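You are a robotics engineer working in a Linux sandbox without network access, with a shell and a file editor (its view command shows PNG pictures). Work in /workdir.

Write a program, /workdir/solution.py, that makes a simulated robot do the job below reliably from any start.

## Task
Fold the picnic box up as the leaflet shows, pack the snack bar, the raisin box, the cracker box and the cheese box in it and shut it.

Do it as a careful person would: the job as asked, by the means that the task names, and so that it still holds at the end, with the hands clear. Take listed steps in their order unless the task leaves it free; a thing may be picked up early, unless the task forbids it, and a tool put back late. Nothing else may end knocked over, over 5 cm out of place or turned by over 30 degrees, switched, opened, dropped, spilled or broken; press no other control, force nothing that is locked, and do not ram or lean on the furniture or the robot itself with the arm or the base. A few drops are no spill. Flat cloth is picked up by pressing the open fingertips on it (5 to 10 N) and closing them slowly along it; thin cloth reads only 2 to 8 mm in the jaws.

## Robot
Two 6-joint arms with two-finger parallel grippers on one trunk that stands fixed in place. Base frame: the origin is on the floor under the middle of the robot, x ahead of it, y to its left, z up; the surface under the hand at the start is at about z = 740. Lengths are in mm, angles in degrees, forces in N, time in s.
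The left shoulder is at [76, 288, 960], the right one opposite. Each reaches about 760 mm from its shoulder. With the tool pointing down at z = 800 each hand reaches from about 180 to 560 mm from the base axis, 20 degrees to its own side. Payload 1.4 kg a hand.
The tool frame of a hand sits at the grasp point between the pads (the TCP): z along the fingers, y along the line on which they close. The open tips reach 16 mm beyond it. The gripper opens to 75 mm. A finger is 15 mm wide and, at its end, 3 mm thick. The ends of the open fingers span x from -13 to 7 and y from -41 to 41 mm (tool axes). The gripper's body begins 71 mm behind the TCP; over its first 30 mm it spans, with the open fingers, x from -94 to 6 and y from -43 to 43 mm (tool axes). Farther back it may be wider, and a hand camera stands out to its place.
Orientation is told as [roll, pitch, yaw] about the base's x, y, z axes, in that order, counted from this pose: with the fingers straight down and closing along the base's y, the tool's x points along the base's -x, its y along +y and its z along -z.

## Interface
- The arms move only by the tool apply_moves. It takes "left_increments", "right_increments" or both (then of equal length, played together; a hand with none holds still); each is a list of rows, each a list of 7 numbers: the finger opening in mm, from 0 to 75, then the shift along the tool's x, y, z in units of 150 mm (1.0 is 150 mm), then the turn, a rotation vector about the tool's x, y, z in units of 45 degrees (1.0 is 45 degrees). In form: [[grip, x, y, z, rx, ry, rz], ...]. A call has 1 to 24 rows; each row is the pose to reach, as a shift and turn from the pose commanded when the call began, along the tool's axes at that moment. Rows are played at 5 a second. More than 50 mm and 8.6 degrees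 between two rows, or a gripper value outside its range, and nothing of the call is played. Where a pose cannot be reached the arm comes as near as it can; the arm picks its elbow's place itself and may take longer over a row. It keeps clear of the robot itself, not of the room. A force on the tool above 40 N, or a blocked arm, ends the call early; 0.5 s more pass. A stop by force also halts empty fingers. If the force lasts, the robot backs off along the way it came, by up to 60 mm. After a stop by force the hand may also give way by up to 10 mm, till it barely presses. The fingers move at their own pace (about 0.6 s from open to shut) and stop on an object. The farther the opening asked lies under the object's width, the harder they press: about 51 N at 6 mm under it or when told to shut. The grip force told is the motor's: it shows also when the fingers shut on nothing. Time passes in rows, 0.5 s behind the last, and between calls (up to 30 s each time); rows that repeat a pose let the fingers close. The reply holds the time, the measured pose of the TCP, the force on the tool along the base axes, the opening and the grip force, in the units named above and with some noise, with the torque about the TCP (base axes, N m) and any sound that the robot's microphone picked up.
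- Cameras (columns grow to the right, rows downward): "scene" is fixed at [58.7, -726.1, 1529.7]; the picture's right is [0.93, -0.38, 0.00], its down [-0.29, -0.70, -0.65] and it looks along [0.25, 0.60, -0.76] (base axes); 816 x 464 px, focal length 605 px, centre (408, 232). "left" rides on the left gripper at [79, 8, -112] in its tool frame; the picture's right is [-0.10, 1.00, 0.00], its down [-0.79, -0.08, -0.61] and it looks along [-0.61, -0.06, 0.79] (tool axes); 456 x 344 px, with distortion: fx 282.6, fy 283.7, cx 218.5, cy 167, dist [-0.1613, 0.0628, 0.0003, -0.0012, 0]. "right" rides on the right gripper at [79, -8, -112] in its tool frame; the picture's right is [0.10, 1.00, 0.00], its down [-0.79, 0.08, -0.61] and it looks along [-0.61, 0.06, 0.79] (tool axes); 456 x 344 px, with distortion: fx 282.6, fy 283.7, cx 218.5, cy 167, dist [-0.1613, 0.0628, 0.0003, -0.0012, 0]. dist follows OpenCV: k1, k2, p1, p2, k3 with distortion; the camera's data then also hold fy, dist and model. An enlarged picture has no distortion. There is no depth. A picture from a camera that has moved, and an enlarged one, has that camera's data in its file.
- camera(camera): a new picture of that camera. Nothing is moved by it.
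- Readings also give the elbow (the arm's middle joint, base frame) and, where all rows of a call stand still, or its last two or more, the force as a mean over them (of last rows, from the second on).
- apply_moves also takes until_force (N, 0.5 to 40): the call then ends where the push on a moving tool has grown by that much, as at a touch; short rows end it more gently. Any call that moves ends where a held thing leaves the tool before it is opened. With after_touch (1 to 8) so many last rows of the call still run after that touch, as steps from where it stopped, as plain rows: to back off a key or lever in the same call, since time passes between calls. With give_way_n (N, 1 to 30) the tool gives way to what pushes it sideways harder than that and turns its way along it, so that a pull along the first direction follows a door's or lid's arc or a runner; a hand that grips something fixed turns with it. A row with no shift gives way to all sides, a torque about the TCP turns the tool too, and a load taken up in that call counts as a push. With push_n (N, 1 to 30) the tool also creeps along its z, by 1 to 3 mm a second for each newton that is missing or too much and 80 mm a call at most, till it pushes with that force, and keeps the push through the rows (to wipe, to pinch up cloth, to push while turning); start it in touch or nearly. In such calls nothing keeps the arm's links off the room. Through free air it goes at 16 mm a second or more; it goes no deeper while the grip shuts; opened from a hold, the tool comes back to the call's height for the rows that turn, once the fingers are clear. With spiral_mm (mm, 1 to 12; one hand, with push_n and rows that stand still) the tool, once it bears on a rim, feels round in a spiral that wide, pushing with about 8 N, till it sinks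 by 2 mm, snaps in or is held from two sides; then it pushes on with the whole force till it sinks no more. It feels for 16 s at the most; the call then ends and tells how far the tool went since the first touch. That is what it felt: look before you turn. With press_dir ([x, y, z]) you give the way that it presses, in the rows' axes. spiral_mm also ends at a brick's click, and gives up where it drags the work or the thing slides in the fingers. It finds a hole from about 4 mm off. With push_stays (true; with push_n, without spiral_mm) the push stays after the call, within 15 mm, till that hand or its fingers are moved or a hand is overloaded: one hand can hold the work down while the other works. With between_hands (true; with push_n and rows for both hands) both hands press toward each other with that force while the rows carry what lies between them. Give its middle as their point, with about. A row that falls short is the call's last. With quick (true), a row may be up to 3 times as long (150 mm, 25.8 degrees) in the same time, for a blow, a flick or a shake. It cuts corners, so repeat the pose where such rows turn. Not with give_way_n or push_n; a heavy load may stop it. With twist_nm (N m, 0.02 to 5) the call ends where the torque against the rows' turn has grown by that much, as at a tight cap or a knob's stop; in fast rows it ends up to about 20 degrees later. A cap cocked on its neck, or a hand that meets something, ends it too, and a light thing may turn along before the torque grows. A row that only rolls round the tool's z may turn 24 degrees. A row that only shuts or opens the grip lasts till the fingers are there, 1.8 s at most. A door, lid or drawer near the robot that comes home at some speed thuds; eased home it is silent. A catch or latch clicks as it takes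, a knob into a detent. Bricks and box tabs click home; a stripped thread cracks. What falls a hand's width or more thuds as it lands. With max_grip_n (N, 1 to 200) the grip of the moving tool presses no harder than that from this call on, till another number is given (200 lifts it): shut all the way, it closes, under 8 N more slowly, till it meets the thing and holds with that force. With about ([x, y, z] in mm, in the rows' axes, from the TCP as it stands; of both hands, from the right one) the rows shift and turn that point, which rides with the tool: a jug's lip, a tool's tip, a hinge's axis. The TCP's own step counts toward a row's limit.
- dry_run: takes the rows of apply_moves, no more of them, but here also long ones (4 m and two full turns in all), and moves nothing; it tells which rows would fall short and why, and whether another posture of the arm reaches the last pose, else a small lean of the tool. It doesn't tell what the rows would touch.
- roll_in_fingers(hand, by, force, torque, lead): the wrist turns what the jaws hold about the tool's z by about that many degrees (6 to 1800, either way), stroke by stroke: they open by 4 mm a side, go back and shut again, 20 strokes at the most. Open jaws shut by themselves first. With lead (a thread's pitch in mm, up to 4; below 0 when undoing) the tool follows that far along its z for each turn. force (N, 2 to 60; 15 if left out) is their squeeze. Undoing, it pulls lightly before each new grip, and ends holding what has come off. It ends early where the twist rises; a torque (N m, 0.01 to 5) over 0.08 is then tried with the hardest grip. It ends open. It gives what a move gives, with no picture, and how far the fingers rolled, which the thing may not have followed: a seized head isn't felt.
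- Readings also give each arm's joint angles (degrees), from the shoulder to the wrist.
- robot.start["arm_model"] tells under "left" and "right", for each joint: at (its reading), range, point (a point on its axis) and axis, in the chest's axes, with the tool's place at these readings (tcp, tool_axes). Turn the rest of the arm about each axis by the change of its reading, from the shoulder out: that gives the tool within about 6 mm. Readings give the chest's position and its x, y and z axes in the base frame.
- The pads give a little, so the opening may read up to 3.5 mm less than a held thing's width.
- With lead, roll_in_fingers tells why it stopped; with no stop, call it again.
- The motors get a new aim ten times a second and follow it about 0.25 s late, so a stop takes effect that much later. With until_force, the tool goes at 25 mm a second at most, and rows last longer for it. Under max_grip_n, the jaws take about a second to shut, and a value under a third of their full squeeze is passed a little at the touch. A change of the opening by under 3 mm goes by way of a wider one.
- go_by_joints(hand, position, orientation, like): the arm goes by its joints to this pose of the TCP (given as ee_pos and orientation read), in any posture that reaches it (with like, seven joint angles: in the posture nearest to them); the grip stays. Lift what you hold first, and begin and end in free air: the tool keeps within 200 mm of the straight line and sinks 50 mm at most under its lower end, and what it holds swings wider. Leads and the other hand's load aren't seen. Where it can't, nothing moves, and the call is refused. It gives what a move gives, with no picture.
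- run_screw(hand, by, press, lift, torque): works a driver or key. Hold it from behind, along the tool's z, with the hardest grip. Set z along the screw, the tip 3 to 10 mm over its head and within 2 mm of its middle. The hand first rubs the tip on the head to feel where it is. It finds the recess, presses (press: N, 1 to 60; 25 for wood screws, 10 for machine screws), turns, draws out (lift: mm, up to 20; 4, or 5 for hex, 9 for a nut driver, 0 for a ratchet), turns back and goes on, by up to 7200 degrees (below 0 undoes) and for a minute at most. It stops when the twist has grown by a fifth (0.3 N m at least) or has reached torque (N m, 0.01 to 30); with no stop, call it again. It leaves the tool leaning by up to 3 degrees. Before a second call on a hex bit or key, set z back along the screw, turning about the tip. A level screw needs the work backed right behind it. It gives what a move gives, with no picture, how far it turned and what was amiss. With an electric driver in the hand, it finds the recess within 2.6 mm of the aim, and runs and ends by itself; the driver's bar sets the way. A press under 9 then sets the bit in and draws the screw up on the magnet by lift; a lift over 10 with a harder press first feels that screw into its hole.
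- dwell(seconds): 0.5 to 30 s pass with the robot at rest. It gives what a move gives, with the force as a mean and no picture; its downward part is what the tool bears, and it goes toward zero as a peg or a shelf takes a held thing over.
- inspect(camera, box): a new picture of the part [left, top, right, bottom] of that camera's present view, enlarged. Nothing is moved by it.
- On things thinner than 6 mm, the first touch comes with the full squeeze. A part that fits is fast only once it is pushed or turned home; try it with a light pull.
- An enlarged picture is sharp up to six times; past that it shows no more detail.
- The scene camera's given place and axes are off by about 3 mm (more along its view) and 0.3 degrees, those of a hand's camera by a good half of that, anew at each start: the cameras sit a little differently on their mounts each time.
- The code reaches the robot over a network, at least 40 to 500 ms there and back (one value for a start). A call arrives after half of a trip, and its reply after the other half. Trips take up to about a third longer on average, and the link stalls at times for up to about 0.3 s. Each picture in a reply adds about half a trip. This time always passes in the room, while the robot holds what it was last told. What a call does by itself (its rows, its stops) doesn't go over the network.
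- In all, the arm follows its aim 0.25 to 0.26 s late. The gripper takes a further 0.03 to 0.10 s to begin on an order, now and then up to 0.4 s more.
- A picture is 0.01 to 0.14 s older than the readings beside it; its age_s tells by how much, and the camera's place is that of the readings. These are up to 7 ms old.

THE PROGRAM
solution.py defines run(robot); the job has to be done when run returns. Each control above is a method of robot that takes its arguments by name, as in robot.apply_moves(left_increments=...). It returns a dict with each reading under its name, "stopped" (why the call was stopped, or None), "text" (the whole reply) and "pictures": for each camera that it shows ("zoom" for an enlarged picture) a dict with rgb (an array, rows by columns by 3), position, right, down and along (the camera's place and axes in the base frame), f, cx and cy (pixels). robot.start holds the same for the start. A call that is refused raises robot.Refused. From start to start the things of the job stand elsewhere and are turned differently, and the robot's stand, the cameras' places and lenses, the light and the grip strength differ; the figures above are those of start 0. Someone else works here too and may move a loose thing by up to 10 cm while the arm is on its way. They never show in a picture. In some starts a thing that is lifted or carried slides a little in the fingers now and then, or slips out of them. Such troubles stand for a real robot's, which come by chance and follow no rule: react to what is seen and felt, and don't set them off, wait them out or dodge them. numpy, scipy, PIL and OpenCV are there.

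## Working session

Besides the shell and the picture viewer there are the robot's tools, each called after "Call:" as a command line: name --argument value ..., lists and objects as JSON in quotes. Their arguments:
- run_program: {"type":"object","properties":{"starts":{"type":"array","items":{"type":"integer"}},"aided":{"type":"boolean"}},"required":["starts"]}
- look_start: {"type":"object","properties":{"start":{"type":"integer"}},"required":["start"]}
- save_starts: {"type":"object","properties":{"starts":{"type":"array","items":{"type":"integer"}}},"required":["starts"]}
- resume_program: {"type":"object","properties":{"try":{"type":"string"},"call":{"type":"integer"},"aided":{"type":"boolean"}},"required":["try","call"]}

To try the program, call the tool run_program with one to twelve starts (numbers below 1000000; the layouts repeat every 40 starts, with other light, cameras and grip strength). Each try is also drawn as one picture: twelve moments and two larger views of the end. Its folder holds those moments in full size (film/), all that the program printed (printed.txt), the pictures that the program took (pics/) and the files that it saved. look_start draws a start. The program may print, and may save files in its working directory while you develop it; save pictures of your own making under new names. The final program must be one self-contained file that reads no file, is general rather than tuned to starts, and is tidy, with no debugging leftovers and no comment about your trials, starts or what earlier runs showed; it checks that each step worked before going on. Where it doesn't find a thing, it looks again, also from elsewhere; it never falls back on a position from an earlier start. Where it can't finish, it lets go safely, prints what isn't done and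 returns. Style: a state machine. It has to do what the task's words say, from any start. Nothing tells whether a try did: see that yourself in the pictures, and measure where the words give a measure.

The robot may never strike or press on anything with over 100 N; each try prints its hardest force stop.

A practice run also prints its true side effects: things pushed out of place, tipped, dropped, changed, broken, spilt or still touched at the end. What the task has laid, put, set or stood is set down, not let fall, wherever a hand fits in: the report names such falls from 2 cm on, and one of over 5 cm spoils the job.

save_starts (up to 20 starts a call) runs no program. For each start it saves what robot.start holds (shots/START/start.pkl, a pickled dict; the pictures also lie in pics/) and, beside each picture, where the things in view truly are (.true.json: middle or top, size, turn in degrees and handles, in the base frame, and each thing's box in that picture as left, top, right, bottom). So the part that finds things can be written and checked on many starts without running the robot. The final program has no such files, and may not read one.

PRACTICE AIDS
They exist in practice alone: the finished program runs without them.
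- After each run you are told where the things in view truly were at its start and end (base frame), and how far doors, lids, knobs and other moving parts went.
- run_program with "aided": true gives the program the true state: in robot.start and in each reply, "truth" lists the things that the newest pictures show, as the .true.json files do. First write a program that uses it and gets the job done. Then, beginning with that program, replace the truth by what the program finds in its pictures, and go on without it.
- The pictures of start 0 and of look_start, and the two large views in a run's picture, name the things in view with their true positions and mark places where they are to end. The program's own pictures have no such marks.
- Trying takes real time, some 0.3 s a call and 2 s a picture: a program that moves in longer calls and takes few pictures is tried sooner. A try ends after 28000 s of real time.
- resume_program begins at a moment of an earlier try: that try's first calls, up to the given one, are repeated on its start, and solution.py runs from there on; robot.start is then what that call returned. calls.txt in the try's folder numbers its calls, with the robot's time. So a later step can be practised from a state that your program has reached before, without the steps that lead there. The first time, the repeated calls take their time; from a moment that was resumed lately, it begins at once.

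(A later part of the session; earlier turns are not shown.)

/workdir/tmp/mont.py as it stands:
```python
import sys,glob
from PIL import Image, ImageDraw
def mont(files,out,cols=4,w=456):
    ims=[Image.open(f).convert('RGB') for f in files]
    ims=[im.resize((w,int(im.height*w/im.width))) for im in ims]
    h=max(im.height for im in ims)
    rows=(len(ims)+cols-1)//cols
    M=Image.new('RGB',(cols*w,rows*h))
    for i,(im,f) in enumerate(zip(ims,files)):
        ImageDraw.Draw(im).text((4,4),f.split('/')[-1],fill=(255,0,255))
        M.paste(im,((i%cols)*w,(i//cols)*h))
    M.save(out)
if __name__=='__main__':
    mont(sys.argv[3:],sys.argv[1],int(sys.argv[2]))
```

View /workdir/tmp/m3.png

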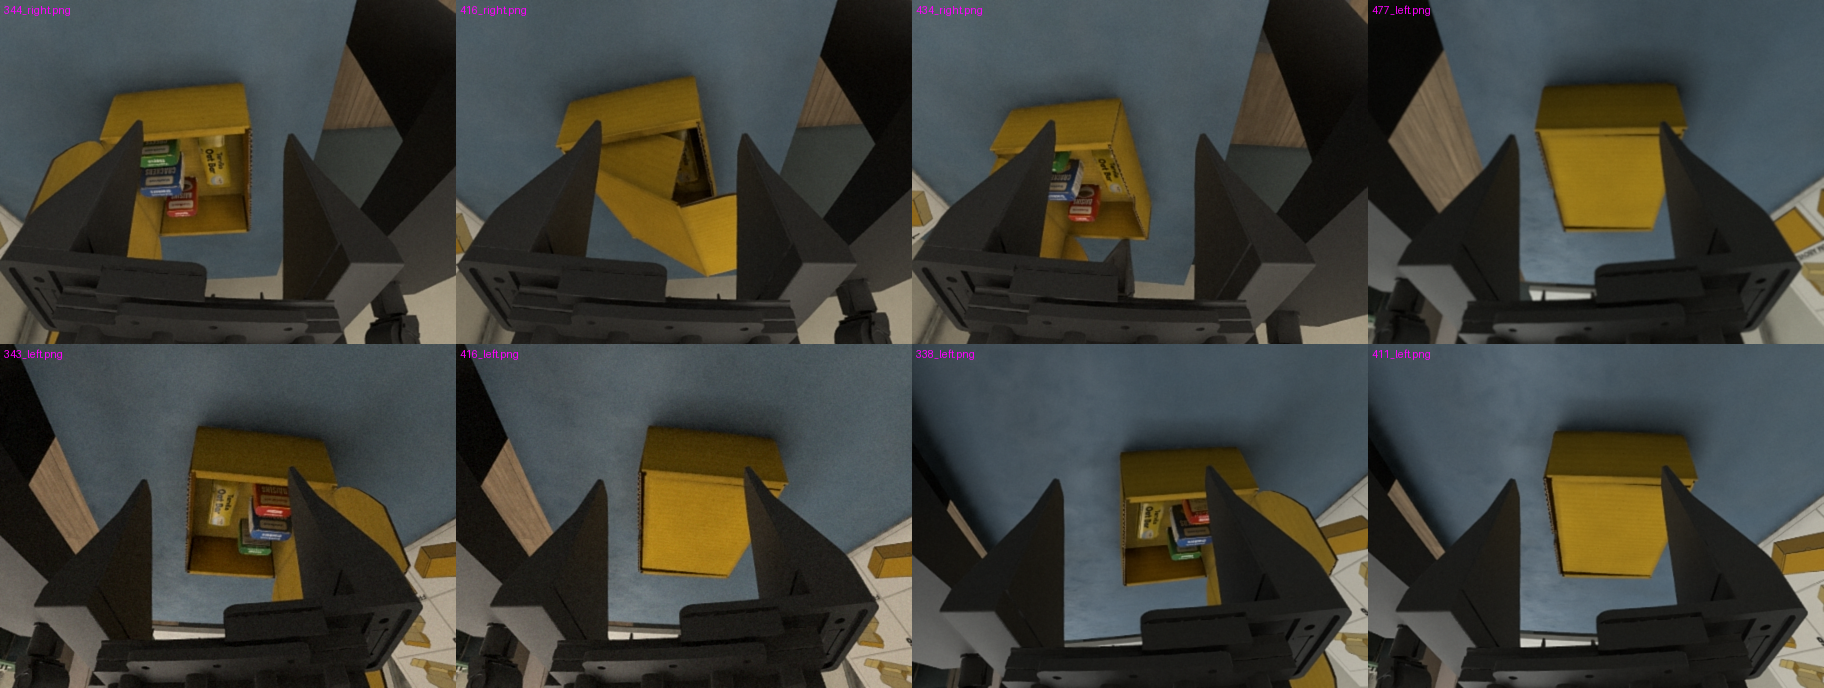

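View /workdir/runs/084_start5055/film.png

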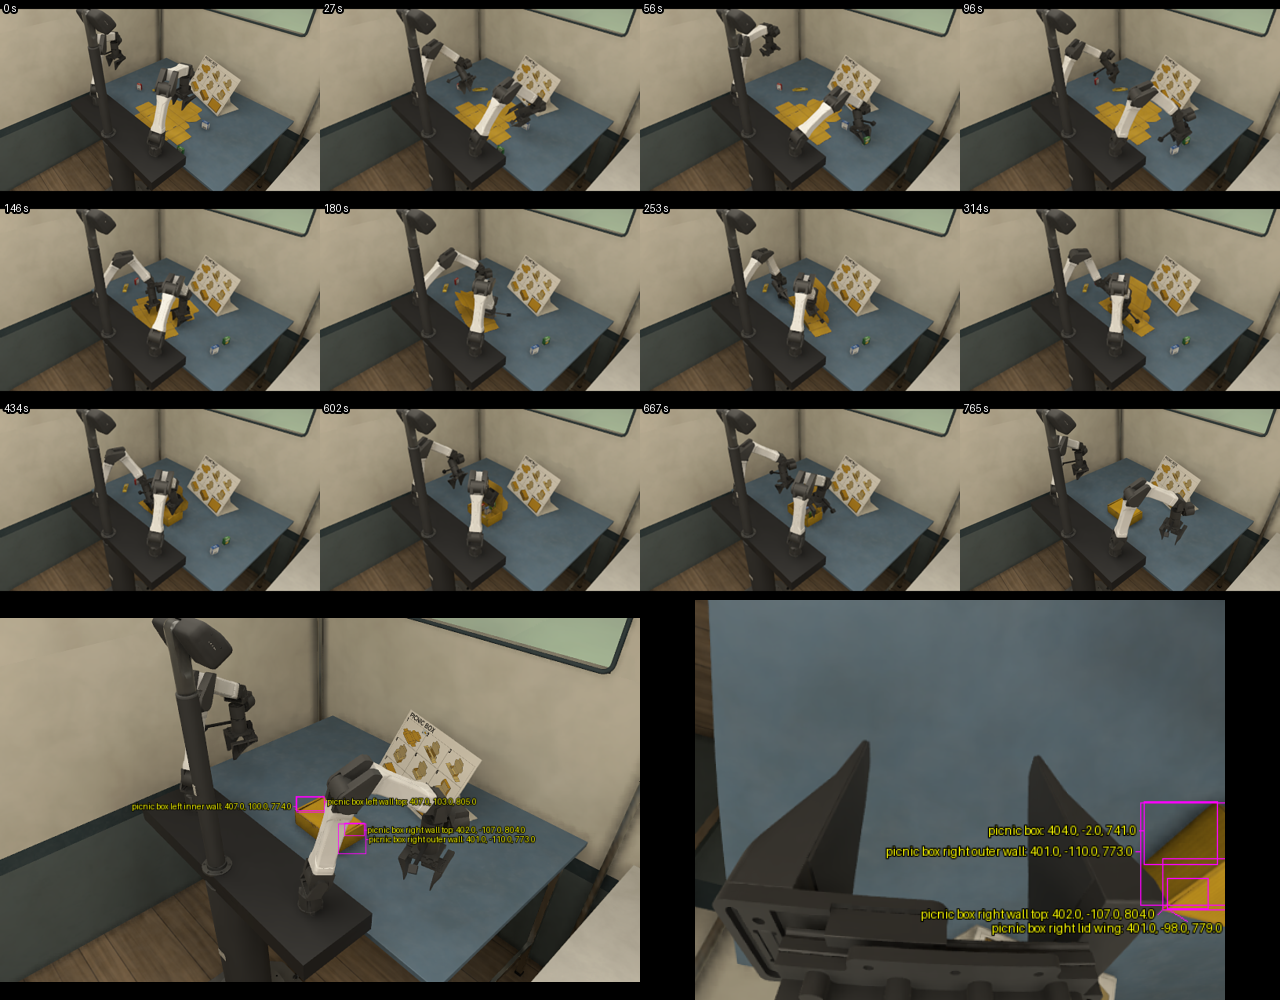

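```bash
cd /workdir; grep -n "def seat_tabs" -A42 solution.py; grep -n "def press_top" -A18 solution.py; R=runs/084_start5044/pics; python3 tmp/mont.py tmp/m4.png 4 $R/042_left.png $R/059_left.png $R/063_left.png $R/070_left.png; cat runs/084_start5044/printed.txt; ls runs/084_start5044
```

```text
1613:    def seat_tabs(self, hand):
1614-        """Squeeze the rolled wall shut, and ease the grip so that its tabs sink into their slots; gives the wall's v."""
1615-        home, self.clicks = self.roll_pose(hand, 180)._replace(grip=0), 0
1616-        squeeze = [pushing(self.roll_pose(hand, a), 3 * EZ)._replace(grip=0) for a in (162, 171, 180)]
1617-        self.move({hand: squeeze + [shifted(home, 3 * EZ)] * 4})
1618-        middle = self.box.local(self.felt_tip(hand))[1]
1619-        home = tip_at(self.box.at(-28, middle, 15), rot(self.box.way(hand.side, 0, 0), 1.5) @ self.felt_pose(hand).R)
1620-        for opening in (8.5, 7.3, 9.2):
1621-            ajar, force = home._replace(grip=opening), 78 - 8 * opening
1622-            eased = [pushing(shifted(ajar, (3 - 8 * share) * EZ), self.box.way(0, 1.5 * hand.side, -share * force))
1623-                     for share in np.linspace(0, 1, 10)]
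1624-            self.move({hand: eased + [eased[-1]] * 3 + [eased[4], eased[1]]})
1625-            if not self.clicks:
1626-                self.move({hand: [home._replace(grip=13), shifted(home, 4 * EZ)._replace(grip=13)] + [shifted(home, 3 * EZ)] * 4})
1627-            if self.clicks:
1628-                break
1629-        self.move({hand: [home._replace(grip=18), shifted(home, 66 * EZ)._replace(grip=18)]}, 16, 8)
1630-        require(self.clicks, "the tabs do not click")
1631-        return middle
1632-
1633-    def press_top(self, hand, middle):
1634-        """Press on the top of a rolled wall, so that its tabs go all the way home."""
1635-        top = tip_at(self.box.at(-17, middle - 3 * hand.side, 67), tool_axes(self.box, hand.side, 0, 17), 4)
1636-        self.take_rim(self.other(hand), shifted(top, 12 * EZ))
1637-        self.true_up(hand)
1638-        self.move({hand: [top, pushing(top, self.box.way(0, -hand.side, -24))]}, 5)
1639-        self.move({hand: [top, shifted(top, 30 * EZ)]}, 14)
1640-
1641-    # ---- the lid
1642-
1643-    def tuck_pose(self, hand, lid, tuck, grip=0.0, down=0.0):
1644-        """The fingers astride the end of the tuck flap, with the lid and the flap at these angles."""
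1645-        point, R = self.box.folded({"lid": lid, "tuck": tuck}).on("tuck", 293, hand.side * 62)
1646-        radial, outward = R[:, 0], hand.side * R[:, 1]
1647-        return pushing(tip_at(point, axes(-cos(55) * radial - sin(55) * outward, outward), grip), -down * EZ)
1648-
1649-    def take_tuck(self, hand, other):
1650-        """Hold the open lid by its tuck flap, while the other hand goes to its goal, if it has one."""
1651-        astride = self.tuck_pose(hand, self.box.folds["lid"], self.box.folds["tuck"], 64)
1652-        self.travel({hand: drawn_back(astride, 50), **other})
1653-        self.move({hand: [astride]}, 14)
1654-        self.set_grip(hand, 0)
1655-        require(self.holds(hand), "the tuck flap is not in the fingers")
1633:    def press_top(self, hand, middle):
1634-        """Press on the top of a rolled wall, so that its tabs go all the way home."""
1635-        top = tip_at(self.box.at(-17, middle - 3 * hand.side, 67), tool_axes(self.box, hand.side, 0, 17), 4)
1636-        self.take_rim(self.other(hand), shifted(top, 12 * EZ))
1637-        self.true_up(hand)
1638-        self.move({hand: [top, pushing(top, self.box.way(0, -hand.side, -24))]}, 5)
1639-        self.move({hand: [top, shifted(top, 30 * EZ)]}, 14)
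1640-
1641-    # ---- the lid
1642-
1643-    def tuck_pose(self, hand, lid, tuck, grip=0.0, down=0.0):
1644-        """The fingers astride the end of the tuck flap, with the lid and the flap at these angles."""
1645-        point, R = self.box.folded({"lid": lid, "tuck": tuck}).on("tuck", 293, hand.side * 62)
1646-        radial, outward = R[:, 0], hand.side * R[:, 1]
1647-        return pushing(tip_at(point, axes(-cos(55) * radial - sin(55) * outward, outward), grip), -down * EZ)
1648-
1649-    def take_tuck(self, hand, other):
1650-        """Hold the open lid by its tuck flap, while the other hand goes to its goal, if it has one."""
1651-        astride = self.tuck_pose(hand, self.box.folds["lid"], self.box.folds["tuck"], 64)
Trying to move the snacks out of the way: a move was cut short, stopped in row 8 (left hand): the held thing left the tool; the commanded pose is now the measured one.
The box is folded, packed and shut.
calls.txt
film
film.png
pics
printed.txt
solution.py
```

View /workdir/tmp/m4.png

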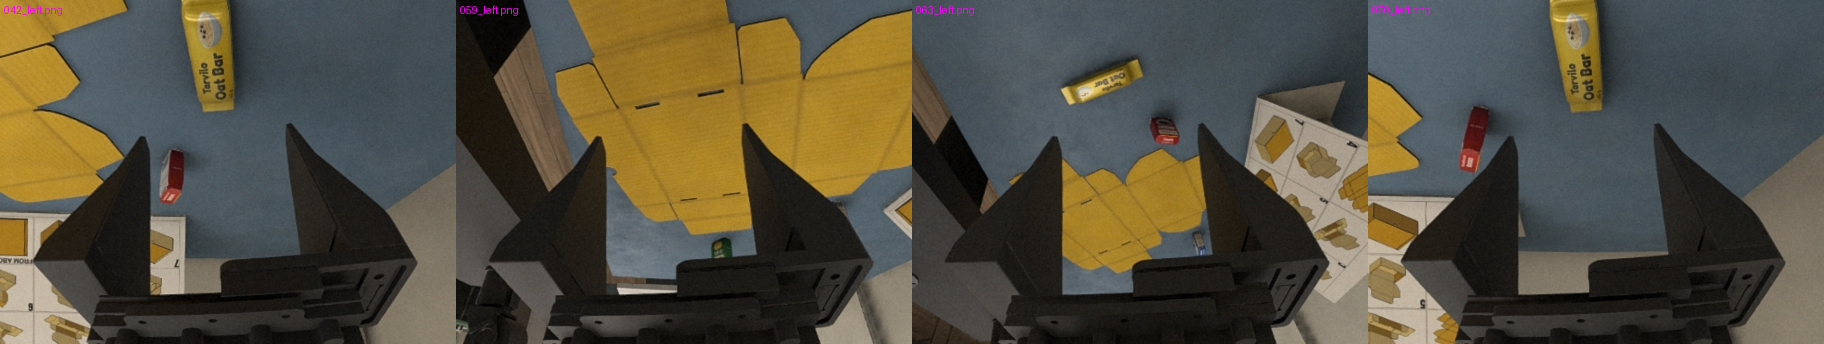

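```bash
cd /workdir; cmp solution.py runs/084_start5055/solution.py && echo same; grep -n -i -E "open\(|pickle|truth|note\(|debug|trial|\bstart [0-9]|run ?0[0-9]|TODO|imwrite|\.save\(" solution.py; echo ---; grep -n "#" solution.py | cut -c1-170 | head -90; echo; sed -n 1,30p solution.py; grep -n "print(" solution.py
```

```text
same
755:            trial, score = Snack(snack.name, snack.x, snack.y, yaw, size, snack.level), 0
757:                mask = hull_mask(view, trial.corners(), (2 * half + 1,) * 2, origin + 0.5 - 0.5 / scale, scale)
759:            found.append((score.max(), trial.put(*(centre[0] + shifts[score.argmax()])[:2], yaw, snack.level)))
---
1008:# Sweeping an ear of the front wall (-1) or back wall (1): from and to which angle, and how the wrist leans at each angle.
1014:# Rolling a side wall: its angle, the finger's distance from the crease, the top crease's share, the wrist's lean, the force.
1018:# Tucking in: the step, the angles of lid and flap, the finger's distance from the crease, its force on and along the flap.
1302:    # ---- holding and sliding
1419:    # ---- the back and front walls, which are turned by their ears
1518:    # ---- the ears and the side walls
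1641:    # ---- the lid

"""Folds a picnic box from its flat blank, packs four snacks in it and shuts it.

Lengths are in mm, angles in degrees and forces in N. The job is a state machine (class Job, at the end). It stands on
a model of the blank that is fitted to the pictures, and on arms whose errors are learnt from the first pictures of it.
"""
import re
from collections import Counter, namedtuple
from contextlib import suppress

import cv2
import numpy as np
from scipy.spatial.transform import Rotation as Rot

DOWN = np.diag([-1.0, 1.0, -1.0])
HANDS = ("left", "right")
EX, _, EZ = np.eye(3)
Pose = namedtuple("Pose", "p R grip push", defaults=[np.zeros(3)])


class Trouble(Exception):
    """A step did not work out."""


def require(condition, trouble):
    if not condition:
        raise Trouble(trouble)


def vec(*a):
    return np.array(a, float)
1841:                print("Trying to %s: %s." % (STATES[state].aim, trouble))
1847:        print("The box is folded, packed and shut.")
1872:        print("Not done: %s." % "; ".join(STATES[name].aim for name in states[states.index(state):] if name != "reopen_lid"))
```

Call:
run_program --starts '[5072,5073,5074,5075,5076,5077,5078,5079,5080,5081,5082,5083]'

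```text
start 5072: the program ran to its end; ended at 912 s after 412 calls; force stops 1, the hardest at 40 N; side effects: none; picture: runs/085_start5072/film.png
truly, at the start (base frame, mm): picnic box middle [318.0, -54.0, 741.0], turned -61.0 degrees; snack bar middle [429.0, 341.0, 750.0], turned 66.0 degrees; picnic box inside top [321.0, -52.0, 743.0], turned -61.0 degrees; raisin box middle [370.0, 209.0, 768.0], turned 65.0 degrees; cracker box middle [532.0, -294.0, 768.0], turned -139.0 degrees; cheese box middle [246.0, -424.0, 765.0], turned -120.0 degrees; picnic box left outer wall middle [250.0, 69.0, 741.0], turned to 0.0 degrees (shut 90.0, open 0.0); picnic box right wall top middle [403.0, -206.0, 741.0], turned to 0.0 degrees (shut 90.0, open 0.0); picnic box right inner wall middle [420.0, -236.0, 741.0], turned to 0.0 degrees (shut 90.0, open 0.0); picnic box right outer wall middle [386.0, -176.0, 741.0], turned to 0.0 degrees (shut 90.0, open 0.0); picnic box left wall top middle [233.0, 99.0, 741.0], turned to 0.0 degrees (shut 90.0, open 0.0); picnic box right front ear middle [299.0, -218.0, 741.0], turned to -0.0 degrees (shut 90.0, open 0.0); picnic box left inner wall middle [216.0, 129.0, 741.0], turned to 0.0 degrees (shut 90.0, open 0.0); picnic box left front ear middle [168.0, 17.0, 741.0], turned to -0.0 degrees (shut 90.0, open 0.0); picnic box left back ear middle [337.0, 111.0, 741.0], turned to 0.0 degrees (shut 90.0, open 0.0); picnic box right back ear middle [468.0, -124.0, 741.0], turned to 0.0 degrees (shut 90.0, open 0.0)
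truly, at the end (base frame, mm): picnic box middle [417.0, 4.0, 741.0], turned -87.0 degrees; picnic box left wall top middle [412.0, 109.0, 804.0], turned to 92.5 degrees (shut 90.0, open 0.0); picnic box left outer wall middle [412.0, 113.0, 773.0], turned to 89.6 degrees (shut 90.0, open 0.0); picnic box right wall top middle [423.0, -101.0, 804.0], turned to 92.9 degrees (shut 90.0, open 0.0); picnic box left inner wall middle [412.0, 105.0, 773.0], turned to 86.9 degrees (shut 90.0, open 0.0); picnic box right outer wall middle [423.0, -104.0, 773.0], turned to 89.6 degrees (shut 90.0, open 0.0); picnic box left lid wing middle [413.0, 101.0, 780.0], turned to 91.3 degrees (shut 90.0, open 0.0); picnic box right inner wall middle [423.0, -97.0, 773.0], turned to 86.4 degrees (shut 90.0, open 0.0); picnic box right lid wing middle [423.0, -92.0, 780.0], turned to 92.5 degrees (shut 90.0, open 0.0)
truly, parts that move: picnic box left outer wall turns from 90 (shut) to 0 (open) degrees: 0 at the start, -0.3 to 90.4 on the way, 89.6 at the end; picnic box right wall top turns from 90 (shut) to 0 (open) degrees: 0 at the start, 0 to 98.5 on the way, 92.9 at the end; picnic box right inner wall turns from 90 (shut) to 0 (open) degrees: 0 at the start, -0.1 to 110.1 on the way, 86.4 at the end; picnic box right outer wall turns from 90 (shut) to 0 (open) degrees: 0 at the start, 0 to 90.4 on the way, 89.6 at the end; picnic box left wall top turns from 90 (shut) to 0 (open) degrees: 0 at the start, 0 to 98.2 on the way, 92.5 at the end; picnic box right front ear turns from 90 (shut) to 0 (open) degrees: -0 at the start, -23 to 153.2 on the way, 89.6 at the end; picnic box left inner wall turns from 90 (shut) to 0 (open) degrees: 0 at the start, 0 to 109.9 on the way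, 86.9 at the end; picnic box left front ear turns from 90 (shut) to 0 (open) degrees: -0 at the start, -0 to 154.2 on the way, 89.6 at the end
Trying to fold the tuck flap: it does not stay folded.
Trying to shut the lid: a move was cut short, out of reach.
Trying to shut the lid: a move was cut short, stopped in row 14 (left hand): the arm was blocked; the commanded pose is now the measured one.
The box is folded, packed and shut.

start 5073: the program ran to its end; ended at 793 s after 381 calls; force stops 0; side effects: none; picture: runs/085_start5073/film.png
truly, at the start (base frame, mm): picnic box middle [277.0, 91.0, 741.0], turned -99.0 degrees; snack bar middle [380.0, 436.0, 750.0], turned 98.0 degrees; picnic box inside top [281.0, 91.0, 743.0], turned -99.0 degrees; raisin box middle [525.0, 247.0, 768.0], turned -61.0 degrees; cracker box middle [376.0, -276.0, 768.0], turned -152.0 degrees; cheese box middle [400.0, -187.0, 765.0], turned -19.0 degrees; picnic box right outer wall middle [254.0, -47.0, 741.0], turned to 0.0 degrees (shut 90.0, open 0.0); picnic box right wall top middle [249.0, -81.0, 741.0], turned to 0.0 degrees (shut 90.0, open 0.0); picnic box right back ear middle [351.0, -57.0, 741.0], turned to 0.0 degrees (shut 90.0, open 0.0); picnic box right inner wall middle [243.0, -115.0, 741.0], turned to 0.0 degrees (shut 90.0, open 0.0); picnic box right front ear middle [160.0, -27.0, 741.0], turned to -0.0 degrees (shut 90.0, open 0.0); picnic box left outer wall middle [299.0, 229.0, 741.0], turned to 0.0 degrees (shut 90.0, open 0.0); picnic box left back ear middle [394.0, 209.0, 741.0], turned to 0.0 degrees (shut 90.0, open 0.0); picnic box left wall top middle [305.0, 264.0, 741.0], turned to 0.0 degrees (shut 90.0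, open 0.0); picnic box back wall middle [374.0, 75.0, 741.0], turned to -0.0 degrees (shut 90.0, open 0.0); picnic box left inner wall middle [310.0, 298.0, 741.0], turned to 0.0 degrees (shut 90.0, open 0.0)
truly, at the end (base frame, mm): picnic box middle [394.0, -1.0, 741.0], turned -92.0 degrees; picnic box left wall top middle [397.0, 104.0, 804.0], turned to 92.9 degrees (shut 90.0, open 0.0); picnic box left front ear middle [358.0, 105.0, 774.0], turned to 89.6 degrees (shut 90.0, open 0.0); picnic box right wall top middle [391.0, -106.0, 804.0], turned to 91.8 degrees (shut 90.0, open 0.0); picnic box left outer wall middle [397.0, 107.0, 773.0], turned to 89.6 degrees (shut 90.0, open 0.0); picnic box right front ear middle [352.0, -105.0, 774.0], turned to 89.6 degrees (shut 90.0, open 0.0); picnic box right outer wall middle [390.0, -110.0, 773.0], turned to 89.6 degrees (shut 90.0, open 0.0); picnic box left lid wing middle [396.0, 95.0, 779.0], turned to 92.2 degrees (shut 90.0, open 0.0); picnic box right inner wall middle [391.0, -103.0, 773.0], turned to 87.5 degrees (shut 90.0, open 0.0); picnic box right lid wing middle [390.0, -98.0, 779.0], turned to 90.2 degrees (shut 90.0, open 0.0)
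truly, parts that move: picnic box right outer wall turns from 90 (shut) to 0 (open) degrees: 0 at the start, -0.2 to 90.4 on the way, 89.6 at the end; picnic box right wall top turns from 90 (shut) to 0 (open) degrees: 0 at the start, 0 to 98.1 on the way, 91.8 at the end; picnic box right back ear turns from 90 (shut) to 0 (open) degrees: 0 at the start, -39.2 to 144.4 on the way, 89.6 at the end; picnic box right inner wall turns from 90 (shut) to 0 (open) degrees: 0 at the start, 0 to 109.1 on the way, 87.5 at the end; picnic box right front ear turns from 90 (shut) to 0 (open) degrees: -0 at the start, -0 to 152.3 on the way, 89.6 at the end; picnic box left outer wall turns from 90 (shut) to 0 (open) degrees: 0 at the start, -0.3 to 90.4 on the way, 89.6 at the end; picnic box left back ear turns from 90 (shut) to 0 (open) degrees: 0 at the start, -40.3 to 150.9 on the way, 89.6 at the end; picnic box left wall top turns from 90 (shut) to 0 (open) degrees: 0 at the start, 0 to 98 on the way, 92.9 at the end
The box is folded, packed and shut.

start 5074: the program ran to its end; ended at 967 s after 402 calls; force stops 0; side effects: none; picture: runs/085_start5074/film.png
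truly, at the start (base frame, mm): picnic box middle [420.0, -60.0, 741.0], turned -83.0 degrees; snack bar middle [272.0, 187.0, 750.0], turned -160.0 degrees; picnic box inside top [424.0, -60.0, 743.0], turned -83.0 degrees; raisin box middle [432.0, 249.0, 768.0], turned -71.0 degrees; cracker box middle [593.0, -248.0, 768.0], turned -94.0 degrees; cheese box middle [605.0, -324.0, 765.0], turned 102.0 degrees; picnic box right front ear middle [340.0, -206.0, 741.0], turned to -0.0 degrees (shut 90.0, open 0.0); picnic box right outer wall middle [436.0, -199.0, 741.0], turned to 0.0 degrees (shut 90.0, open 0.0); picnic box right wall top middle [441.0, -234.0, 741.0], turned to 0.0 degrees (shut 90.0, open 0.0); picnic box front wall middle [323.0, -72.0, 741.0], turned to 0.0 degrees (shut 90.0, open 0.0); picnic box right inner wall middle [445.0, -268.0, 741.0], turned to 0.0 degrees (shut 90.0, open 0.0); picnic box left front ear middle [308.0, 62.0, 741.0], turned to -0.0 degrees (shut 90.0, open 0.0); picnic box right back ear middle [532.0, -183.0, 741.0], turned to 0.0 degrees (shut 90.0, open 0.0); picnic box back wall middle [518.0, -49.0, 741.0], turned to -0.0 degrees (shut 90.0, open 0.0); picnic box left wall top middle [400.0, 113.0, 741.0], turned to 0.0 degrees (shut 90.0, open 0.0); picnic box left outer wall middle [404.0, 79.0, 741.0], turned to 0.0 degrees (shut 90.0, open 0.0)
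truly, at the end (base frame, mm): picnic box middle [389.0, 3.0, 741.0], turned -84.0 degrees; picnic box left wall top middle [377.0, 107.0, 804.0], turned to 92.6 degrees (shut 90.0, open 0.0); picnic box right wall top middle [400.0, -102.0, 804.0], turned to 93.0 degrees (shut 90.0, open 0.0); picnic box left outer wall middle [377.0, 111.0, 773.0], turned to 89.6 degrees (shut 90.0, open 0.0); picnic box right outer wall middle [400.0, -105.0, 773.0], turned to 89.6 degrees (shut 90.0, open 0.0); picnic box left lid wing middle [378.0, 99.0, 779.0], turned to 90.4 degrees (shut 90.0, open 0.0); picnic box right inner wall middle [400.0, -98.0, 773.0], turned to 86.3 degrees (shut 90.0, open 0.0); picnic box right lid wing middle [399.0, -94.0, 779.0], turned to 90.4 degrees (shut 90.0, open 0.0)
truly, parts that move: picnic box right front ear turns from 90 (shut) to 0 (open) degrees: -0 at the start, -22.4 to 154.9 on the way, 89.6 at the end; picnic box right outer wall turns from 90 (shut) to 0 (open) degrees: 0 at the start, -0.1 to 90.4 on the way, 89.6 at the end; picnic box right wall top turns from 90 (shut) to 0 (open) degrees: 0 at the start, 0 to 98 on the way, 93 at the end; picnic box front wall turns from 90 (shut) to 0 (open) degrees: 0 at the start, 0 to 126.3 on the way, 86.6 at the end; picnic box right inner wall turns from 90 (shut) to 0 (open) degrees: 0 at the start, -0.1 to 109.8 on the way, 86.3 at the end; picnic box left front ear turns from 90 (shut) to 0 (open) degrees: -0 at the start, -0 to 154 on the way, 89.6 at the end; picnic box right back ear turns from 90 (shut) to 0 (open) degrees: 0 at the start, -42.5 to 148.4 on the way, 89.6 at the end; picnic box back wall turns from 90 (shut) to 0 (open) degrees: -0 at the start, -0 to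 151.5 on the way, 91.2 at the end
Trying to pack the snacks: the snack bar is not well in the fingers.
Trying to pack the snacks: the cracker box is not where it was.
The box is folded, packed and shut.

start 5075: the program ran to its end; ended at 952 s after 389 calls; force stops 0; side effects: none; picture: runs/085_start5075/film.png
truly, at the start (base frame, mm): picnic box middle [447.0, -13.0, 741.0], turned -87.0 degrees; snack bar middle [546.0, 377.0, 750.0], turned -125.0 degrees; picnic box inside top [451.0, -13.0, 743.0], turned -87.0 degrees; raisin box middle [613.0, 230.0, 768.0], turned 114.0 degrees; cracker box middle [600.0, -228.0, 768.0], turned 151.0 degrees; cheese box middle [449.0, -341.0, 765.0], turned 128.0 degrees; picnic box left front ear middle [343.0, 116.0, 741.0], turned to -0.0 degrees (shut 90.0, open 0.0); picnic box left wall top middle [437.0, 162.0, 741.0], turned to 0.0 degrees (shut 90.0, open 0.0); picnic box left outer wall middle [439.0, 127.0, 741.0], turned to 0.0 degrees (shut 90.0, open 0.0); picnic box left inner wall middle [435.0, 196.0, 741.0], turned to 0.0 degrees (shut 90.0, open 0.0); picnic box front wall middle [350.0, -19.0, 741.0], turned to 0.0 degrees (shut 90.0, open 0.0); picnic box left back ear middle [536.0, 128.0, 741.0], turned to 0.0 degrees (shut 90.0, open 0.0); picnic box back wall middle [545.0, -7.0, 741.0], turned to -0.0 degrees (shut 90.0, open 0.0); picnic box right front ear middle [359.0, -153.0, 741.0], turned to -0.0 degrees (shut 90.0, open 0.0); picnic box right inner wall middle [460.0, -222.0, 741.0], turned to 0.0 degrees (shut 90.0, open 0.0); picnic box right outer wall middle [456.0, -153.0, 741.0], turned to 0.0 degrees (shut 90.0, open 0.0)
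truly, at the end (base frame, mm): picnic box middle [396.0, -4.0, 741.0], turned -84.0 degrees; picnic box right front ear middle [369.0, -112.0, 773.0], turned to 89.6 degrees (shut 90.0, open 0.0); picnic box right wall top middle [407.0, -108.0, 804.0], turned to 93.1 degrees (shut 90.0, open 0.0); picnic box left wall top middle [385.0, 101.0, 804.0], turned to 92.3 degrees (shut 90.0, open 0.0); picnic box right outer wall middle [408.0, -112.0, 773.0], turned to 89.6 degrees (shut 90.0, open 0.0); picnic box left outer wall middle [385.0, 104.0, 773.0], turned to 89.6 degrees (shut 90.0, open 0.0); picnic box right inner wall middle [407.0, -105.0, 773.0], turned to 86.2 degrees (shut 90.0, open 0.0); picnic box right lid wing middle [406.0, -100.0, 779.0], turned to 90.4 degrees (shut 90.0, open 0.0); picnic box left inner wall middle [385.0, 97.0, 773.0], turned to 87.0 degrees (shut 90.0, open 0.0); picnic box left lid wing middle [385.0, 93.0, 779.0], turned to 89.9 degrees (shut 90.0, open 0.0)
truly, parts that move: picnic box left front ear turns from 90 (shut) to 0 (open) degrees: -0 at the start, -0 to 154.1 on the way, 89.6 at the end; picnic box left wall top turns from 90 (shut) to 0 (open) degrees: 0 at the start, 0 to 98.2 on the way, 92.3 at the end; picnic box left outer wall turns from 90 (shut) to 0 (open) degrees: 0 at the start, -0.1 to 90.4 on the way, 89.6 at the end; picnic box left inner wall turns from 90 (shut) to 0 (open) degrees: 0 at the start, 0 to 109.2 on the way, 87 at the end; picnic box front wall turns from 90 (shut) to 0 (open) degrees: 0 at the start, 0 to 126.3 on the way, 86.9 at the end; picnic box left back ear turns from 90 (shut) to 0 (open) degrees: 0 at the start, -39.4 to 146.2 on the way, 89.6 at the end; picnic box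 back wall turns from 90 (shut) to 0 (open) degrees: -0 at the start, -0 to 151.6 on the way, 91.2 at the end; picnic box right front ear turns from 90 (shut) to 0 (open) degrees: -0 at the start, -23 to 151.6 on the way, 89.6 at the end
Trying to move the snacks out of the way: the snack bar is not well in the fingers.
The box is folded, packed and shut.

start 5076: the program ran to its end; ended at 986 s after 434 calls; force stops 0; side effects: none; picture: runs/085_start5076/film.png
truly, at the start (base frame, mm): picnic box middle [418.0, 38.0, 741.0], turned -93.0 degrees; snack bar middle [623.0, 368.0, 750.0], turned 67.0 degrees; picnic box inside top [422.0, 38.0, 743.0], turned -93.0 degrees; raisin box middle [390.0, 379.0, 768.0], turned -180.0 degrees; cracker box middle [508.0, -349.0, 768.0], turned -51.0 degrees; cheese box middle [389.0, -328.0, 765.0], turned 152.0 degrees; picnic box left front ear middle [328.0, 177.0, 741.0], turned to -0.0 degrees (shut 90.0, open 0.0); picnic box front wall middle [321.0, 43.0, 741.0], turned to 0.0 degrees (shut 90.0, open 0.0); picnic box left outer wall middle [425.0, 178.0, 741.0], turned to 0.0 degrees (shut 90.0, open 0.0); picnic box left wall top middle [427.0, 212.0, 741.0], turned to 0.0 degrees (shut 90.0, open 0.0); picnic box left inner wall middle [429.0, 247.0, 741.0], turned to 0.0 degrees (shut 90.0, open 0.0); picnic box right front ear middle [315.0, -92.0, 741.0], turned to -0.0 degrees (shut 90.0, open 0.0); picnic box right outer wall middle [411.0, -102.0, 741.0], turned to 0.0 degrees (shut 90.0, open 0.0); picnic box left back ear middle [522.0, 168.0, 741.0], turned to 0.0 degrees (shut 90.0, open 0.0); picnic box right wall top middle [409.0, -137.0, 741.0], turned to 0.0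 degrees (shut 90.0, open 0.0); picnic box back wall middle [516.0, 33.0, 741.0], turned to -0.0 degrees (shut 90.0, open 0.0)
truly, at the end (base frame, mm): picnic box right wall top middle [415.0, -109.0, 804.0], turned to 93.1 degrees (shut 90.0, open 0.0); picnic box right outer wall middle [415.0, -112.0, 773.0], turned to 89.6 degrees (shut 90.0, open 0.0); picnic box left wall top middle [408.0, 102.0, 804.0], turned to 92.4 degrees (shut 90.0, open 0.0); picnic box right inner wall middle [415.0, -105.0, 773.0], turned to 86.2 degrees (shut 90.0, open 0.0); picnic box right lid wing middle [415.0, -100.0, 779.0], turned to 90.8 degrees (shut 90.0, open 0.0); picnic box left outer wall middle [408.0, 105.0, 773.0], turned to 89.6 degrees (shut 90.0, open 0.0); picnic box left inner wall middle [408.0, 98.0, 773.0], turned to 86.9 degrees (shut 90.0, open 0.0); picnic box left lid wing middle [408.0, 93.0, 779.0], turned to 90.0 degrees (shut 90.0, open 0.0)
truly, parts that move: picnic box left front ear turns from 90 (shut) to 0 (open) degrees: -0 at the start, -22.6 to 156.6 on the way, 89.6 at the end; picnic box front wall turns from 90 (shut) to 0 (open) degrees: 0 at the start, 0 to 125.6 on the way, 89.1 at the end; picnic box left outer wall turns from 90 (shut) to 0 (open) degrees: 0 at the start, -0.1 to 90.4 on the way, 89.6 at the end; picnic box left wall top turns from 90 (shut) to 0 (open) degrees: 0 at the start, 0 to 98.2 on the way, 92.4 at the end; picnic box left inner wall turns from 90 (shut) to 0 (open) degrees: 0 at the start, -0.1 to 110.2 on the way, 86.9 at the end; picnic box right front ear turns from 90 (shut) to 0 (open) degrees: -0 at the start, -0 to 152.6 on the way, 89.6 at the end; picnic box right outer wall turns from 90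 (shut) to 0 (open) degrees: 0 at the start, -0.1 to 90.3 on the way, 89.6 at the end; picnic box left back ear turns from 90 (shut) to 0 (open) degrees: 0 at the start, -43.7 to 151.2 on the way, 89.6 at the end
Trying to shut the lid: it does not stay shut.
The box is folded, packed and shut.

start 5077: the program ran to its end; ended at 898 s after 374 calls; force stops 0; side effects: none; picture: runs/085_start5077/film.png
truly, at the start (base frame, mm): picnic box middle [343.0, 103.0, 741.0], turned -122.0 degrees; snack bar middle [516.0, 378.0, 750.0], turned 159.0 degrees; picnic box inside top [347.0, 101.0, 743.0], turned -122.0 degrees; raisin box middle [414.0, 454.0, 768.0], turned 0.0 degrees; cracker box middle [650.0, -132.0, 768.0], turned 114.0 degrees; cheese box middle [517.0, -216.0, 765.0], turned 84.0 degrees; picnic box left front ear middle [334.0, 268.0, 741.0], turned to -0.0 degrees (shut 90.0, open 0.0); picnic box front wall middle [261.0, 155.0, 741.0], turned to 0.0 degrees (shut 90.0, open 0.0); picnic box left outer wall middle [419.0, 221.0, 741.0], turned to 0.0 degrees (shut 90.0, open 0.0); picnic box left wall top middle [437.0, 250.0, 741.0], turned to 0.0 degrees (shut 90.0, open 0.0); picnic box left inner wall middle [456.0, 279.0, 741.0], turned to 0.0 degrees (shut 90.0, open 0.0); picnic box left back ear middle [497.0, 165.0, 741.0], turned to 0.0 degrees (shut 90.0, open 0.0); picnic box back wall middle [426.0, 50.0, 741.0], turned to -0.0 degrees (shut 90.0, open 0.0); picnic box right front ear middle [189.0, 41.0, 741.0], turned to -0.0 degrees (shut 90.0, open 0.0); picnic box right outer wall middle [268.0, -15.0, 741.0], turned to 0.0 degrees (shut 90.0, open 0.0); picnic box left lid wing middle [574.0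, 99.0, 741.0], turned to 0.0 degrees (shut 90.0, open 0.0)
truly, at the end (base frame, mm): picnic box middle [406.0, 8.0, 741.0], turned -89.0 degrees; picnic box left wall top middle [405.0, 113.0, 804.0], turned to 92.3 degrees (shut 90.0, open 0.0); picnic box left outer wall middle [405.0, 116.0, 773.0], turned to 89.6 degrees (shut 90.0, open 0.0); picnic box right wall top middle [407.0, -98.0, 804.0], turned to 92.6 degrees (shut 90.0, open 0.0); picnic box left inner wall middle [405.0, 109.0, 773.0], turned to 87.1 degrees (shut 90.0, open 0.0); picnic box left lid wing middle [404.0, 104.0, 779.0], turned to 91.8 degrees (shut 90.0, open 0.0); picnic box right outer wall middle [407.0, -101.0, 773.0], turned to 89.6 degrees (shut 90.0, open 0.0); picnic box right inner wall middle [407.0, -94.0, 773.0], turned to 86.8 degrees (shut 90.0, open 0.0); picnic box right lid wing middle [406.0, -90.0, 779.0], turned to 89.5 degrees (shut 90.0, open 0.0)
truly, parts that move: picnic box left front ear turns from 90 (shut) to 0 (open) degrees: -0 at the start, -22.9 to 156.9 on the way, 89.6 at the end; picnic box front wall turns from 90 (shut) to 0 (open) degrees: 0 at the start, 0 to 127.1 on the way, 86.5 at the end; picnic box left outer wall turns from 90 (shut) to 0 (open) degrees: 0 at the start, -0.6 to 90.4 on the way, 89.6 at the end; picnic box left wall top turns from 90 (shut) to 0 (open) degrees: 0 at the start, 0 to 98.5 on the way, 92.3 at the end; picnic box left inner wall turns from 90 (shut) to 0 (open) degrees: 0 at the start, -0.2 to 111.6 on the way, 87.1 at the end; picnic box left back ear turns from 90 (shut) to 0 (open) degrees: 0 at the start, -42.4 to 149.5 on the way, 89.6 at the end; picnic box back wall turns from 90 (shut) to 0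 (open) degrees: -0 at the start, -0 to 151.5 on the way, 91.2 at the end; picnic box right front ear turns from 90 (shut) to 0 (open) degrees: -0 at the start, -0 to 150.4 on the way, 89.6 at the end
Trying to pack the snacks: the cracker box is not where it was.
The box is folded, packed and shut.

start 5078: the program ran to its end; ended at 896 s after 345 calls; force stops 2, the hardest at 49 N; side effects: none; picture: runs/085_start5078/film.png
truly, at the start (base frame, mm): picnic box middle [323.0, 104.0, 741.0], turned -74.0 degrees; snack bar middle [231.0, 449.0, 750.0], turned 83.0 degrees; picnic box inside top [327.0, 105.0, 743.0], turned -74.0 degrees; raisin box middle [438.0, 345.0, 768.0], turned 67.0 degrees; cracker box middle [450.0, -213.0, 768.0], turned -121.0 degrees; cheese box middle [412.0, -284.0, 765.0], turned 162.0 degrees; picnic box left outer wall middle [286.0, 239.0, 741.0], turned to 0.0 degrees (shut 90.0, open 0.0); picnic box left wall top middle [276.0, 273.0, 741.0], turned to 0.0 degrees (shut 90.0, open 0.0); picnic box left back ear middle [380.0, 260.0, 741.0], turned to 0.0 degrees (shut 90.0, open 0.0); picnic box left inner wall middle [267.0, 306.0, 741.0], turned to 0.0 degrees (shut 90.0, open 0.0); picnic box left front ear middle [194.0, 208.0, 741.0], turned to -0.0 degrees (shut 90.0, open 0.0); picnic box back wall middle [418.0, 131.0, 741.0], turned to -0.0 degrees (shut 90.0, open 0.0); picnic box left lid wing middle [480.0, 273.0, 741.0], turned to 0.0 degrees (shut 90.0, open 0.0); picnic box front wall middle [229.0, 78.0, 741.0], turned to 0.0 degrees (shut 90.0, open 0.0); picnic box lid middle [511.0, 156.0, 741.0], turned to -0.0 degrees (shut 90.0, open 0.0); picnic box right outer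 wall middle [361.0, -31.0, 741.0], turned to 0.0 degrees (shut 90.0, open 0.0)
truly, at the end (base frame, mm): picnic box middle [307.0, -319.0, 761.0], turned -67.0 degrees; snack bar middle [496.0, 467.0, 750.0], turned 140.0 degrees; picnic box inside top [311.0, -318.0, 761.0], turned -67.0 degrees; raisin box middle [379.0, 466.0, 768.0], turned 15.0 degrees; cracker box middle [391.0, -459.0, 768.0], turned 169.0 degrees; cheese box middle [508.0, -456.0, 765.0], turned 165.0 degrees; picnic box right front ear middle [317.0, -430.0, 811.0], turned to 87.7 degrees (shut 90.0, open 0.0); picnic box right inner wall middle [376.0, -426.0, 833.0], turned to 75.1 degrees (shut 90.0, open 0.0); picnic box right wall top middle [379.0, -450.0, 811.0], turned to 14.6 degrees (shut 90.0, open 0.0); picnic box right outer wall middle [364.0, -434.0, 785.0], turned to 52.4 degrees (shut 90.0, open 0.0); picnic box front wall middle [248.0, -344.0, 811.0], turned to 72.0 degrees (shut 90.0, open 0.0); picnic box right back ear middle [398.0, -396.0, 783.0], turned to 86.7 degrees (shut 90.0, open 0.0); picnic box right lid wing middle [454.0, -374.0, 863.0], turned to 62.0 degrees (shut 90.0, open 0.0); picnic box back wall middle [381.0, -288.0, 769.0], turned to 75.5 degrees (shut 90.0, open 0.0); picnic box lid middle [427.0, -268.0, 850.0], turned to -0.9 degrees (shut 90.0, open 0.0); picnic box left front ear middle [234.0, -236.0, 811.0], turned to 89.4 degrees (shut 90.0, open 0.0)
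truly, parts that move: picnic box left outer wall turns from 90 (shut) to 0 (open) degrees: 0 at the start, -0.3 to 12.3 on the way, 0.9 at the end; picnic box left wall top turns from 90 (shut) to 0 (open) degrees: 0 at the start, 0 to 2 on the way, 1.1 at the end; picnic box left back ear turns from 90 (shut) to 0 (open) degrees: 0 at the start, -39.7 to 152.4 on the way, 87.1 at the end; picnic box left inner wall turns from 90 (shut) to 0 (open) degrees: 0 at the start, 0 to 1.2 on the way, 1.2 at the end; picnic box left front ear turns from 90 (shut) to 0 (open) degrees: -0 at the start, -0 to 156 on the way, 89.4 at the end; picnic box back wall turns from 90 (shut) to 0 (open) degrees: -0 at the start, -0 to 151.7 on the way, 75.5 at the end; picnic box left lid wing turns from 90 (shut) to 0 (open) degrees: 0 at the start, 0 to 0 on the way, 0 at the end; picnic box front wall turns from 90 (shut) to 0 (open) degrees: 0 at the start, 0 to 126.4 on the way, 72 at the end
Trying to roll over the right side wall: a move was cut short, stopped in row 4 (right hand): the force on the tool passed its limit at 46 N (the readings are from after the stop); the commanded pose is now the measured one.
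Trying to roll over the right side wall: the tabs do not click.
Trying to roll over the right side wall: the tabs do not click.
Trying to roll over the right side wall: the tabs do not click.
Trying to roll over the right side wall: a move was cut short, stopped in row 5 (right hand): the force on the tool passed its limit at 49 N (the readings are from after the stop); the commanded pose is now the measured one.
Trying to roll over the right side wall: the box is not as it should be.
Not done: roll over the right side wall; roll over the left side wall; pack the snacks; fold in the lid's right wing; fold in the lid's left wing; fold the tuck flap; lower the lid; shut the lid.

start 5079: the program ran to its end; ended at 782 s after 366 calls; force stops 0; side effects: none; picture: runs/085_start5079/film.png
truly, at the start (base frame, mm): picnic box middle [393.0, -34.0, 741.0], turned -71.0 degrees; snack bar middle [569.0, 373.0, 750.0], turned -99.0 degrees; picnic box inside top [397.0, -32.0, 743.0], turned -71.0 degrees; raisin box middle [457.0, 318.0, 768.0], turned 39.0 degrees; cracker box middle [630.0, -170.0, 768.0], turned 139.0 degrees; cheese box middle [332.0, -270.0, 765.0], turned -66.0 degrees; picnic box left wall top middle [336.0, 132.0, 741.0], turned to 0.0 degrees (shut 90.0, open 0.0); picnic box left inner wall middle [325.0, 164.0, 741.0], turned to 0.0 degrees (shut 90.0, open 0.0); picnic box left outer wall middle [348.0, 99.0, 741.0], turned to 0.0 degrees (shut 90.0, open 0.0); picnic box left front ear middle [258.0, 63.0, 741.0], turned to -0.0 degrees (shut 90.0, open 0.0); picnic box left back ear middle [441.0, 125.0, 741.0], turned to 0.0 degrees (shut 90.0, open 0.0); picnic box front wall middle [300.0, -65.0, 741.0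], turned to 0.0 degrees (shut 90.0, open 0.0); picnic box right front ear middle [345.0, -192.0, 741.0], turned to -0.0 degrees (shut 90.0, open 0.0); picnic box back wall middle [486.0, -2.0, 741.0], turned to -0.0 degrees (shut 90.0, open 0.0); picnic box left lid wing middle [539.0, 144.0, 741.0], turned to 0.0 degrees (shut 90.0, open 0.0); picnic box right outer wall middle [438.0, -166.0, 741.0], turned to 0.0 degrees (shut 90.0, open 0.0)
truly, at the end (base frame, mm): picnic box right front ear middle [379.0, -115.0, 774.0], turned to 89.5 degrees (shut 90.0, open 0.0); picnic box right wall top middle [418.0, -112.0, 804.0], turned to 93.0 degrees (shut 90.0, open 0.0); picnic box right outer wall middle [419.0, -115.0, 773.0], turned to 89.6 degrees (shut 90.0, open 0.0); picnic box left wall top middle [402.0, 98.0, 804.0], turned to 92.5 degrees (shut 90.0, open 0.0); picnic box left front ear middle [363.0, 95.0, 774.0], turned to 89.5 degrees (shut 90.0, open 0.0); picnic box left outer wall middle [402.0, 101.0, 773.0], turned to 89.6 degrees (shut 90.0, open 0.0); picnic box right inner wall middle [418.0, -108.0, 773.0], turned to 86.4 degrees (shut 90.0, open 0.0); picnic box right lid wing middle [417.0, -104.0, 779.0], turned to 90.4 degrees (shut 90.0, open 0.0); picnic box left inner wall middle [402.0, 94.0, 773.0], turned to 86.9 degrees (shut 90.0, open 0.0); picnic box left lid wing middle [402.0, 90.0, 779.0], turned to 89.9 degrees (shut 90.0, open 0.0)
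truly, parts that move: picnic box left wall top turns from 90 (shut) to 0 (open) degrees: 0 at the start, 0 to 98.2 on the way, 92.5 at the end; picnic box left inner wall turns from 90 (shut) to 0 (open) degrees: 0 at the start, 0 to 109.2 on the way, 86.9 at the end; picnic box left outer wall turns from 90 (shut) to 0 (open) degrees: 0 at the start, -0.1 to 90.4 on the way, 89.6 at the end; picnic box left front ear turns from 90 (shut) to 0 (open) degrees: -0 at the start, -0 to 153.5 on the way, 89.5 at the end; picnic box left back ear turns from 90 (shut) to 0 (open) degrees: 0 at the start, -39.4 to 148 on the way, 89.6 at the end; picnic box front wall turns from 90 (shut) to 0 (open) degrees: 0 at the start, 0 to 126.3 on the way, 85.2 at the end; picnic box right front ear turns from 90 (shut) to 0 (open) degrees: -0 at the start, -22.7 to 152.7 on the way, 89.5 at the end; picnic box back wall turns from 90 (shut) to 0 (open) degrees: -0 at the start, -0 to 151.5 on the way, 91.2 at the end
The box is folded, packed and shut.

start 5080: the program ran to its end; ended at 810 s after 397 calls; force stops 0; side effects: none; picture: runs/085_start5080/film.png
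truly, at the start (base frame, mm): picnic box middle [345.0, -52.0, 741.0], turned -88.0 degrees; snack bar middle [372.0, 305.0, 750.0], turned 10.0 degrees; picnic box inside top [349.0, -52.0, 743.0], turned -88.0 degrees; raisin box middle [223.0, 159.0, 768.0], turned -116.0 degrees; cracker box middle [448.0, -316.0, 768.0], turned -113.0 degrees; cheese box middle [322.0, -456.0, 765.0], turned -31.0 degrees; picnic box left outer wall middle [341.0, 88.0, 741.0], turned to 0.0 degrees (shut 90.0, open 0.0); picnic box left wall top middle [340.0, 123.0, 741.0], turned to 0.0 degrees (shut 90.0, open 0.0); picnic box left inner wall middle [339.0, 157.0, 741.0], turned to 0.0 degrees (shut 90.0, open 0.0); picnic box left front ear middle [245.0, 80.0, 741.0], turned to -0.0 degrees (shut 90.0, open 0.0); picnic box left back ear middle [438.0, 86.0, 741.0], turned to 0.0 degrees (shut 90.0, open 0.0); picnic box front wall middle [248.0, -55.0, 741.0], turned to 0.0 degrees (shut 90.0, open 0.0); picnic box back wall middle [443.0, -49.0, 741.0], turned to -0.0 degrees (shut 90.0, open 0.0); picnic box left lid wing middle [538.0, 74.0, 741.0], turned to 0.0 degrees (shut 90.0, open 0.0); picnic box right inner wall middle [351.0, -261.0, 741.0], turned to 0.0 degrees (shut 90.0, open 0.0); picnic box lid middle [540.0, -46.0, 741.0], turned to -0.0 degrees (shut 90.0, open 0.0)
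truly, at the end (base frame, mm): picnic box left wall top middle [401.0, 111.0, 805.0], turned to 89.1 degrees (shut 90.0, open 0.0); picnic box left outer wall middle [401.0, 115.0, 773.0], turned to 89.6 degrees (shut 90.0, open 0.0); picnic box left inner wall middle [401.0, 108.0, 774.0], turned to 90.2 degrees (shut 90.0, open 0.0); picnic box left lid wing middle [401.0, 103.0, 779.0], turned to 90.8 degrees (shut 90.0, open 0.0); picnic box right wall top middle [414.0, -99.0, 804.0], turned to 92.9 degrees (shut 90.0, open 0.0); picnic box right outer wall middle [414.0, -102.0, 773.0], turned to 89.6 degrees (shut 90.0, open 0.0); picnic box right inner wall middle [414.0, -95.0, 773.0], turned to 86.4 degrees (shut 90.0, open 0.0); picnic box right lid wing middle [413.0, -89.0, 779.0], turned to 92.6 degrees (shut 90.0, open 0.0)
truly, parts that move: picnic box left outer wall turns from 90 (shut) to 0 (open) degrees: 0 at the start, -0.1 to 90.4 on the way, 89.6 at the end; picnic box left wall top turns from 90 (shut) to 0 (open) degrees: 0 at the start, 0 to 90.7 on the way, 89.1 at the end; picnic box left inner wall turns from 90 (shut) to 0 (open) degrees: 0 at the start, 0 to 112.4 on the way, 90.2 at the end; picnic box left front ear turns from 90 (shut) to 0 (open) degrees: -0 at the start, -0 to 155 on the way, 89.6 at the end; picnic box left back ear turns from 90 (shut) to 0 (open) degrees: 0 at the start, -39.1 to 149.3 on the way, 89.6 at the end; picnic box front wall turns from 90 (shut) to 0 (open) degrees: 0 at the start, 0 to 126.1 on the way, 86.3 at the end; picnic box back wall turns from 90 (shut) to 0 (open) degrees: -0 at the start, -0 to 151.4 on the way, 91.2 at the end; picnic box left lid wing turns from 90 (shut) to 0 (open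) degrees: 0 at the start, 0 to 159.6 on the way, 90.8 at the end
The box is folded, packed and shut.

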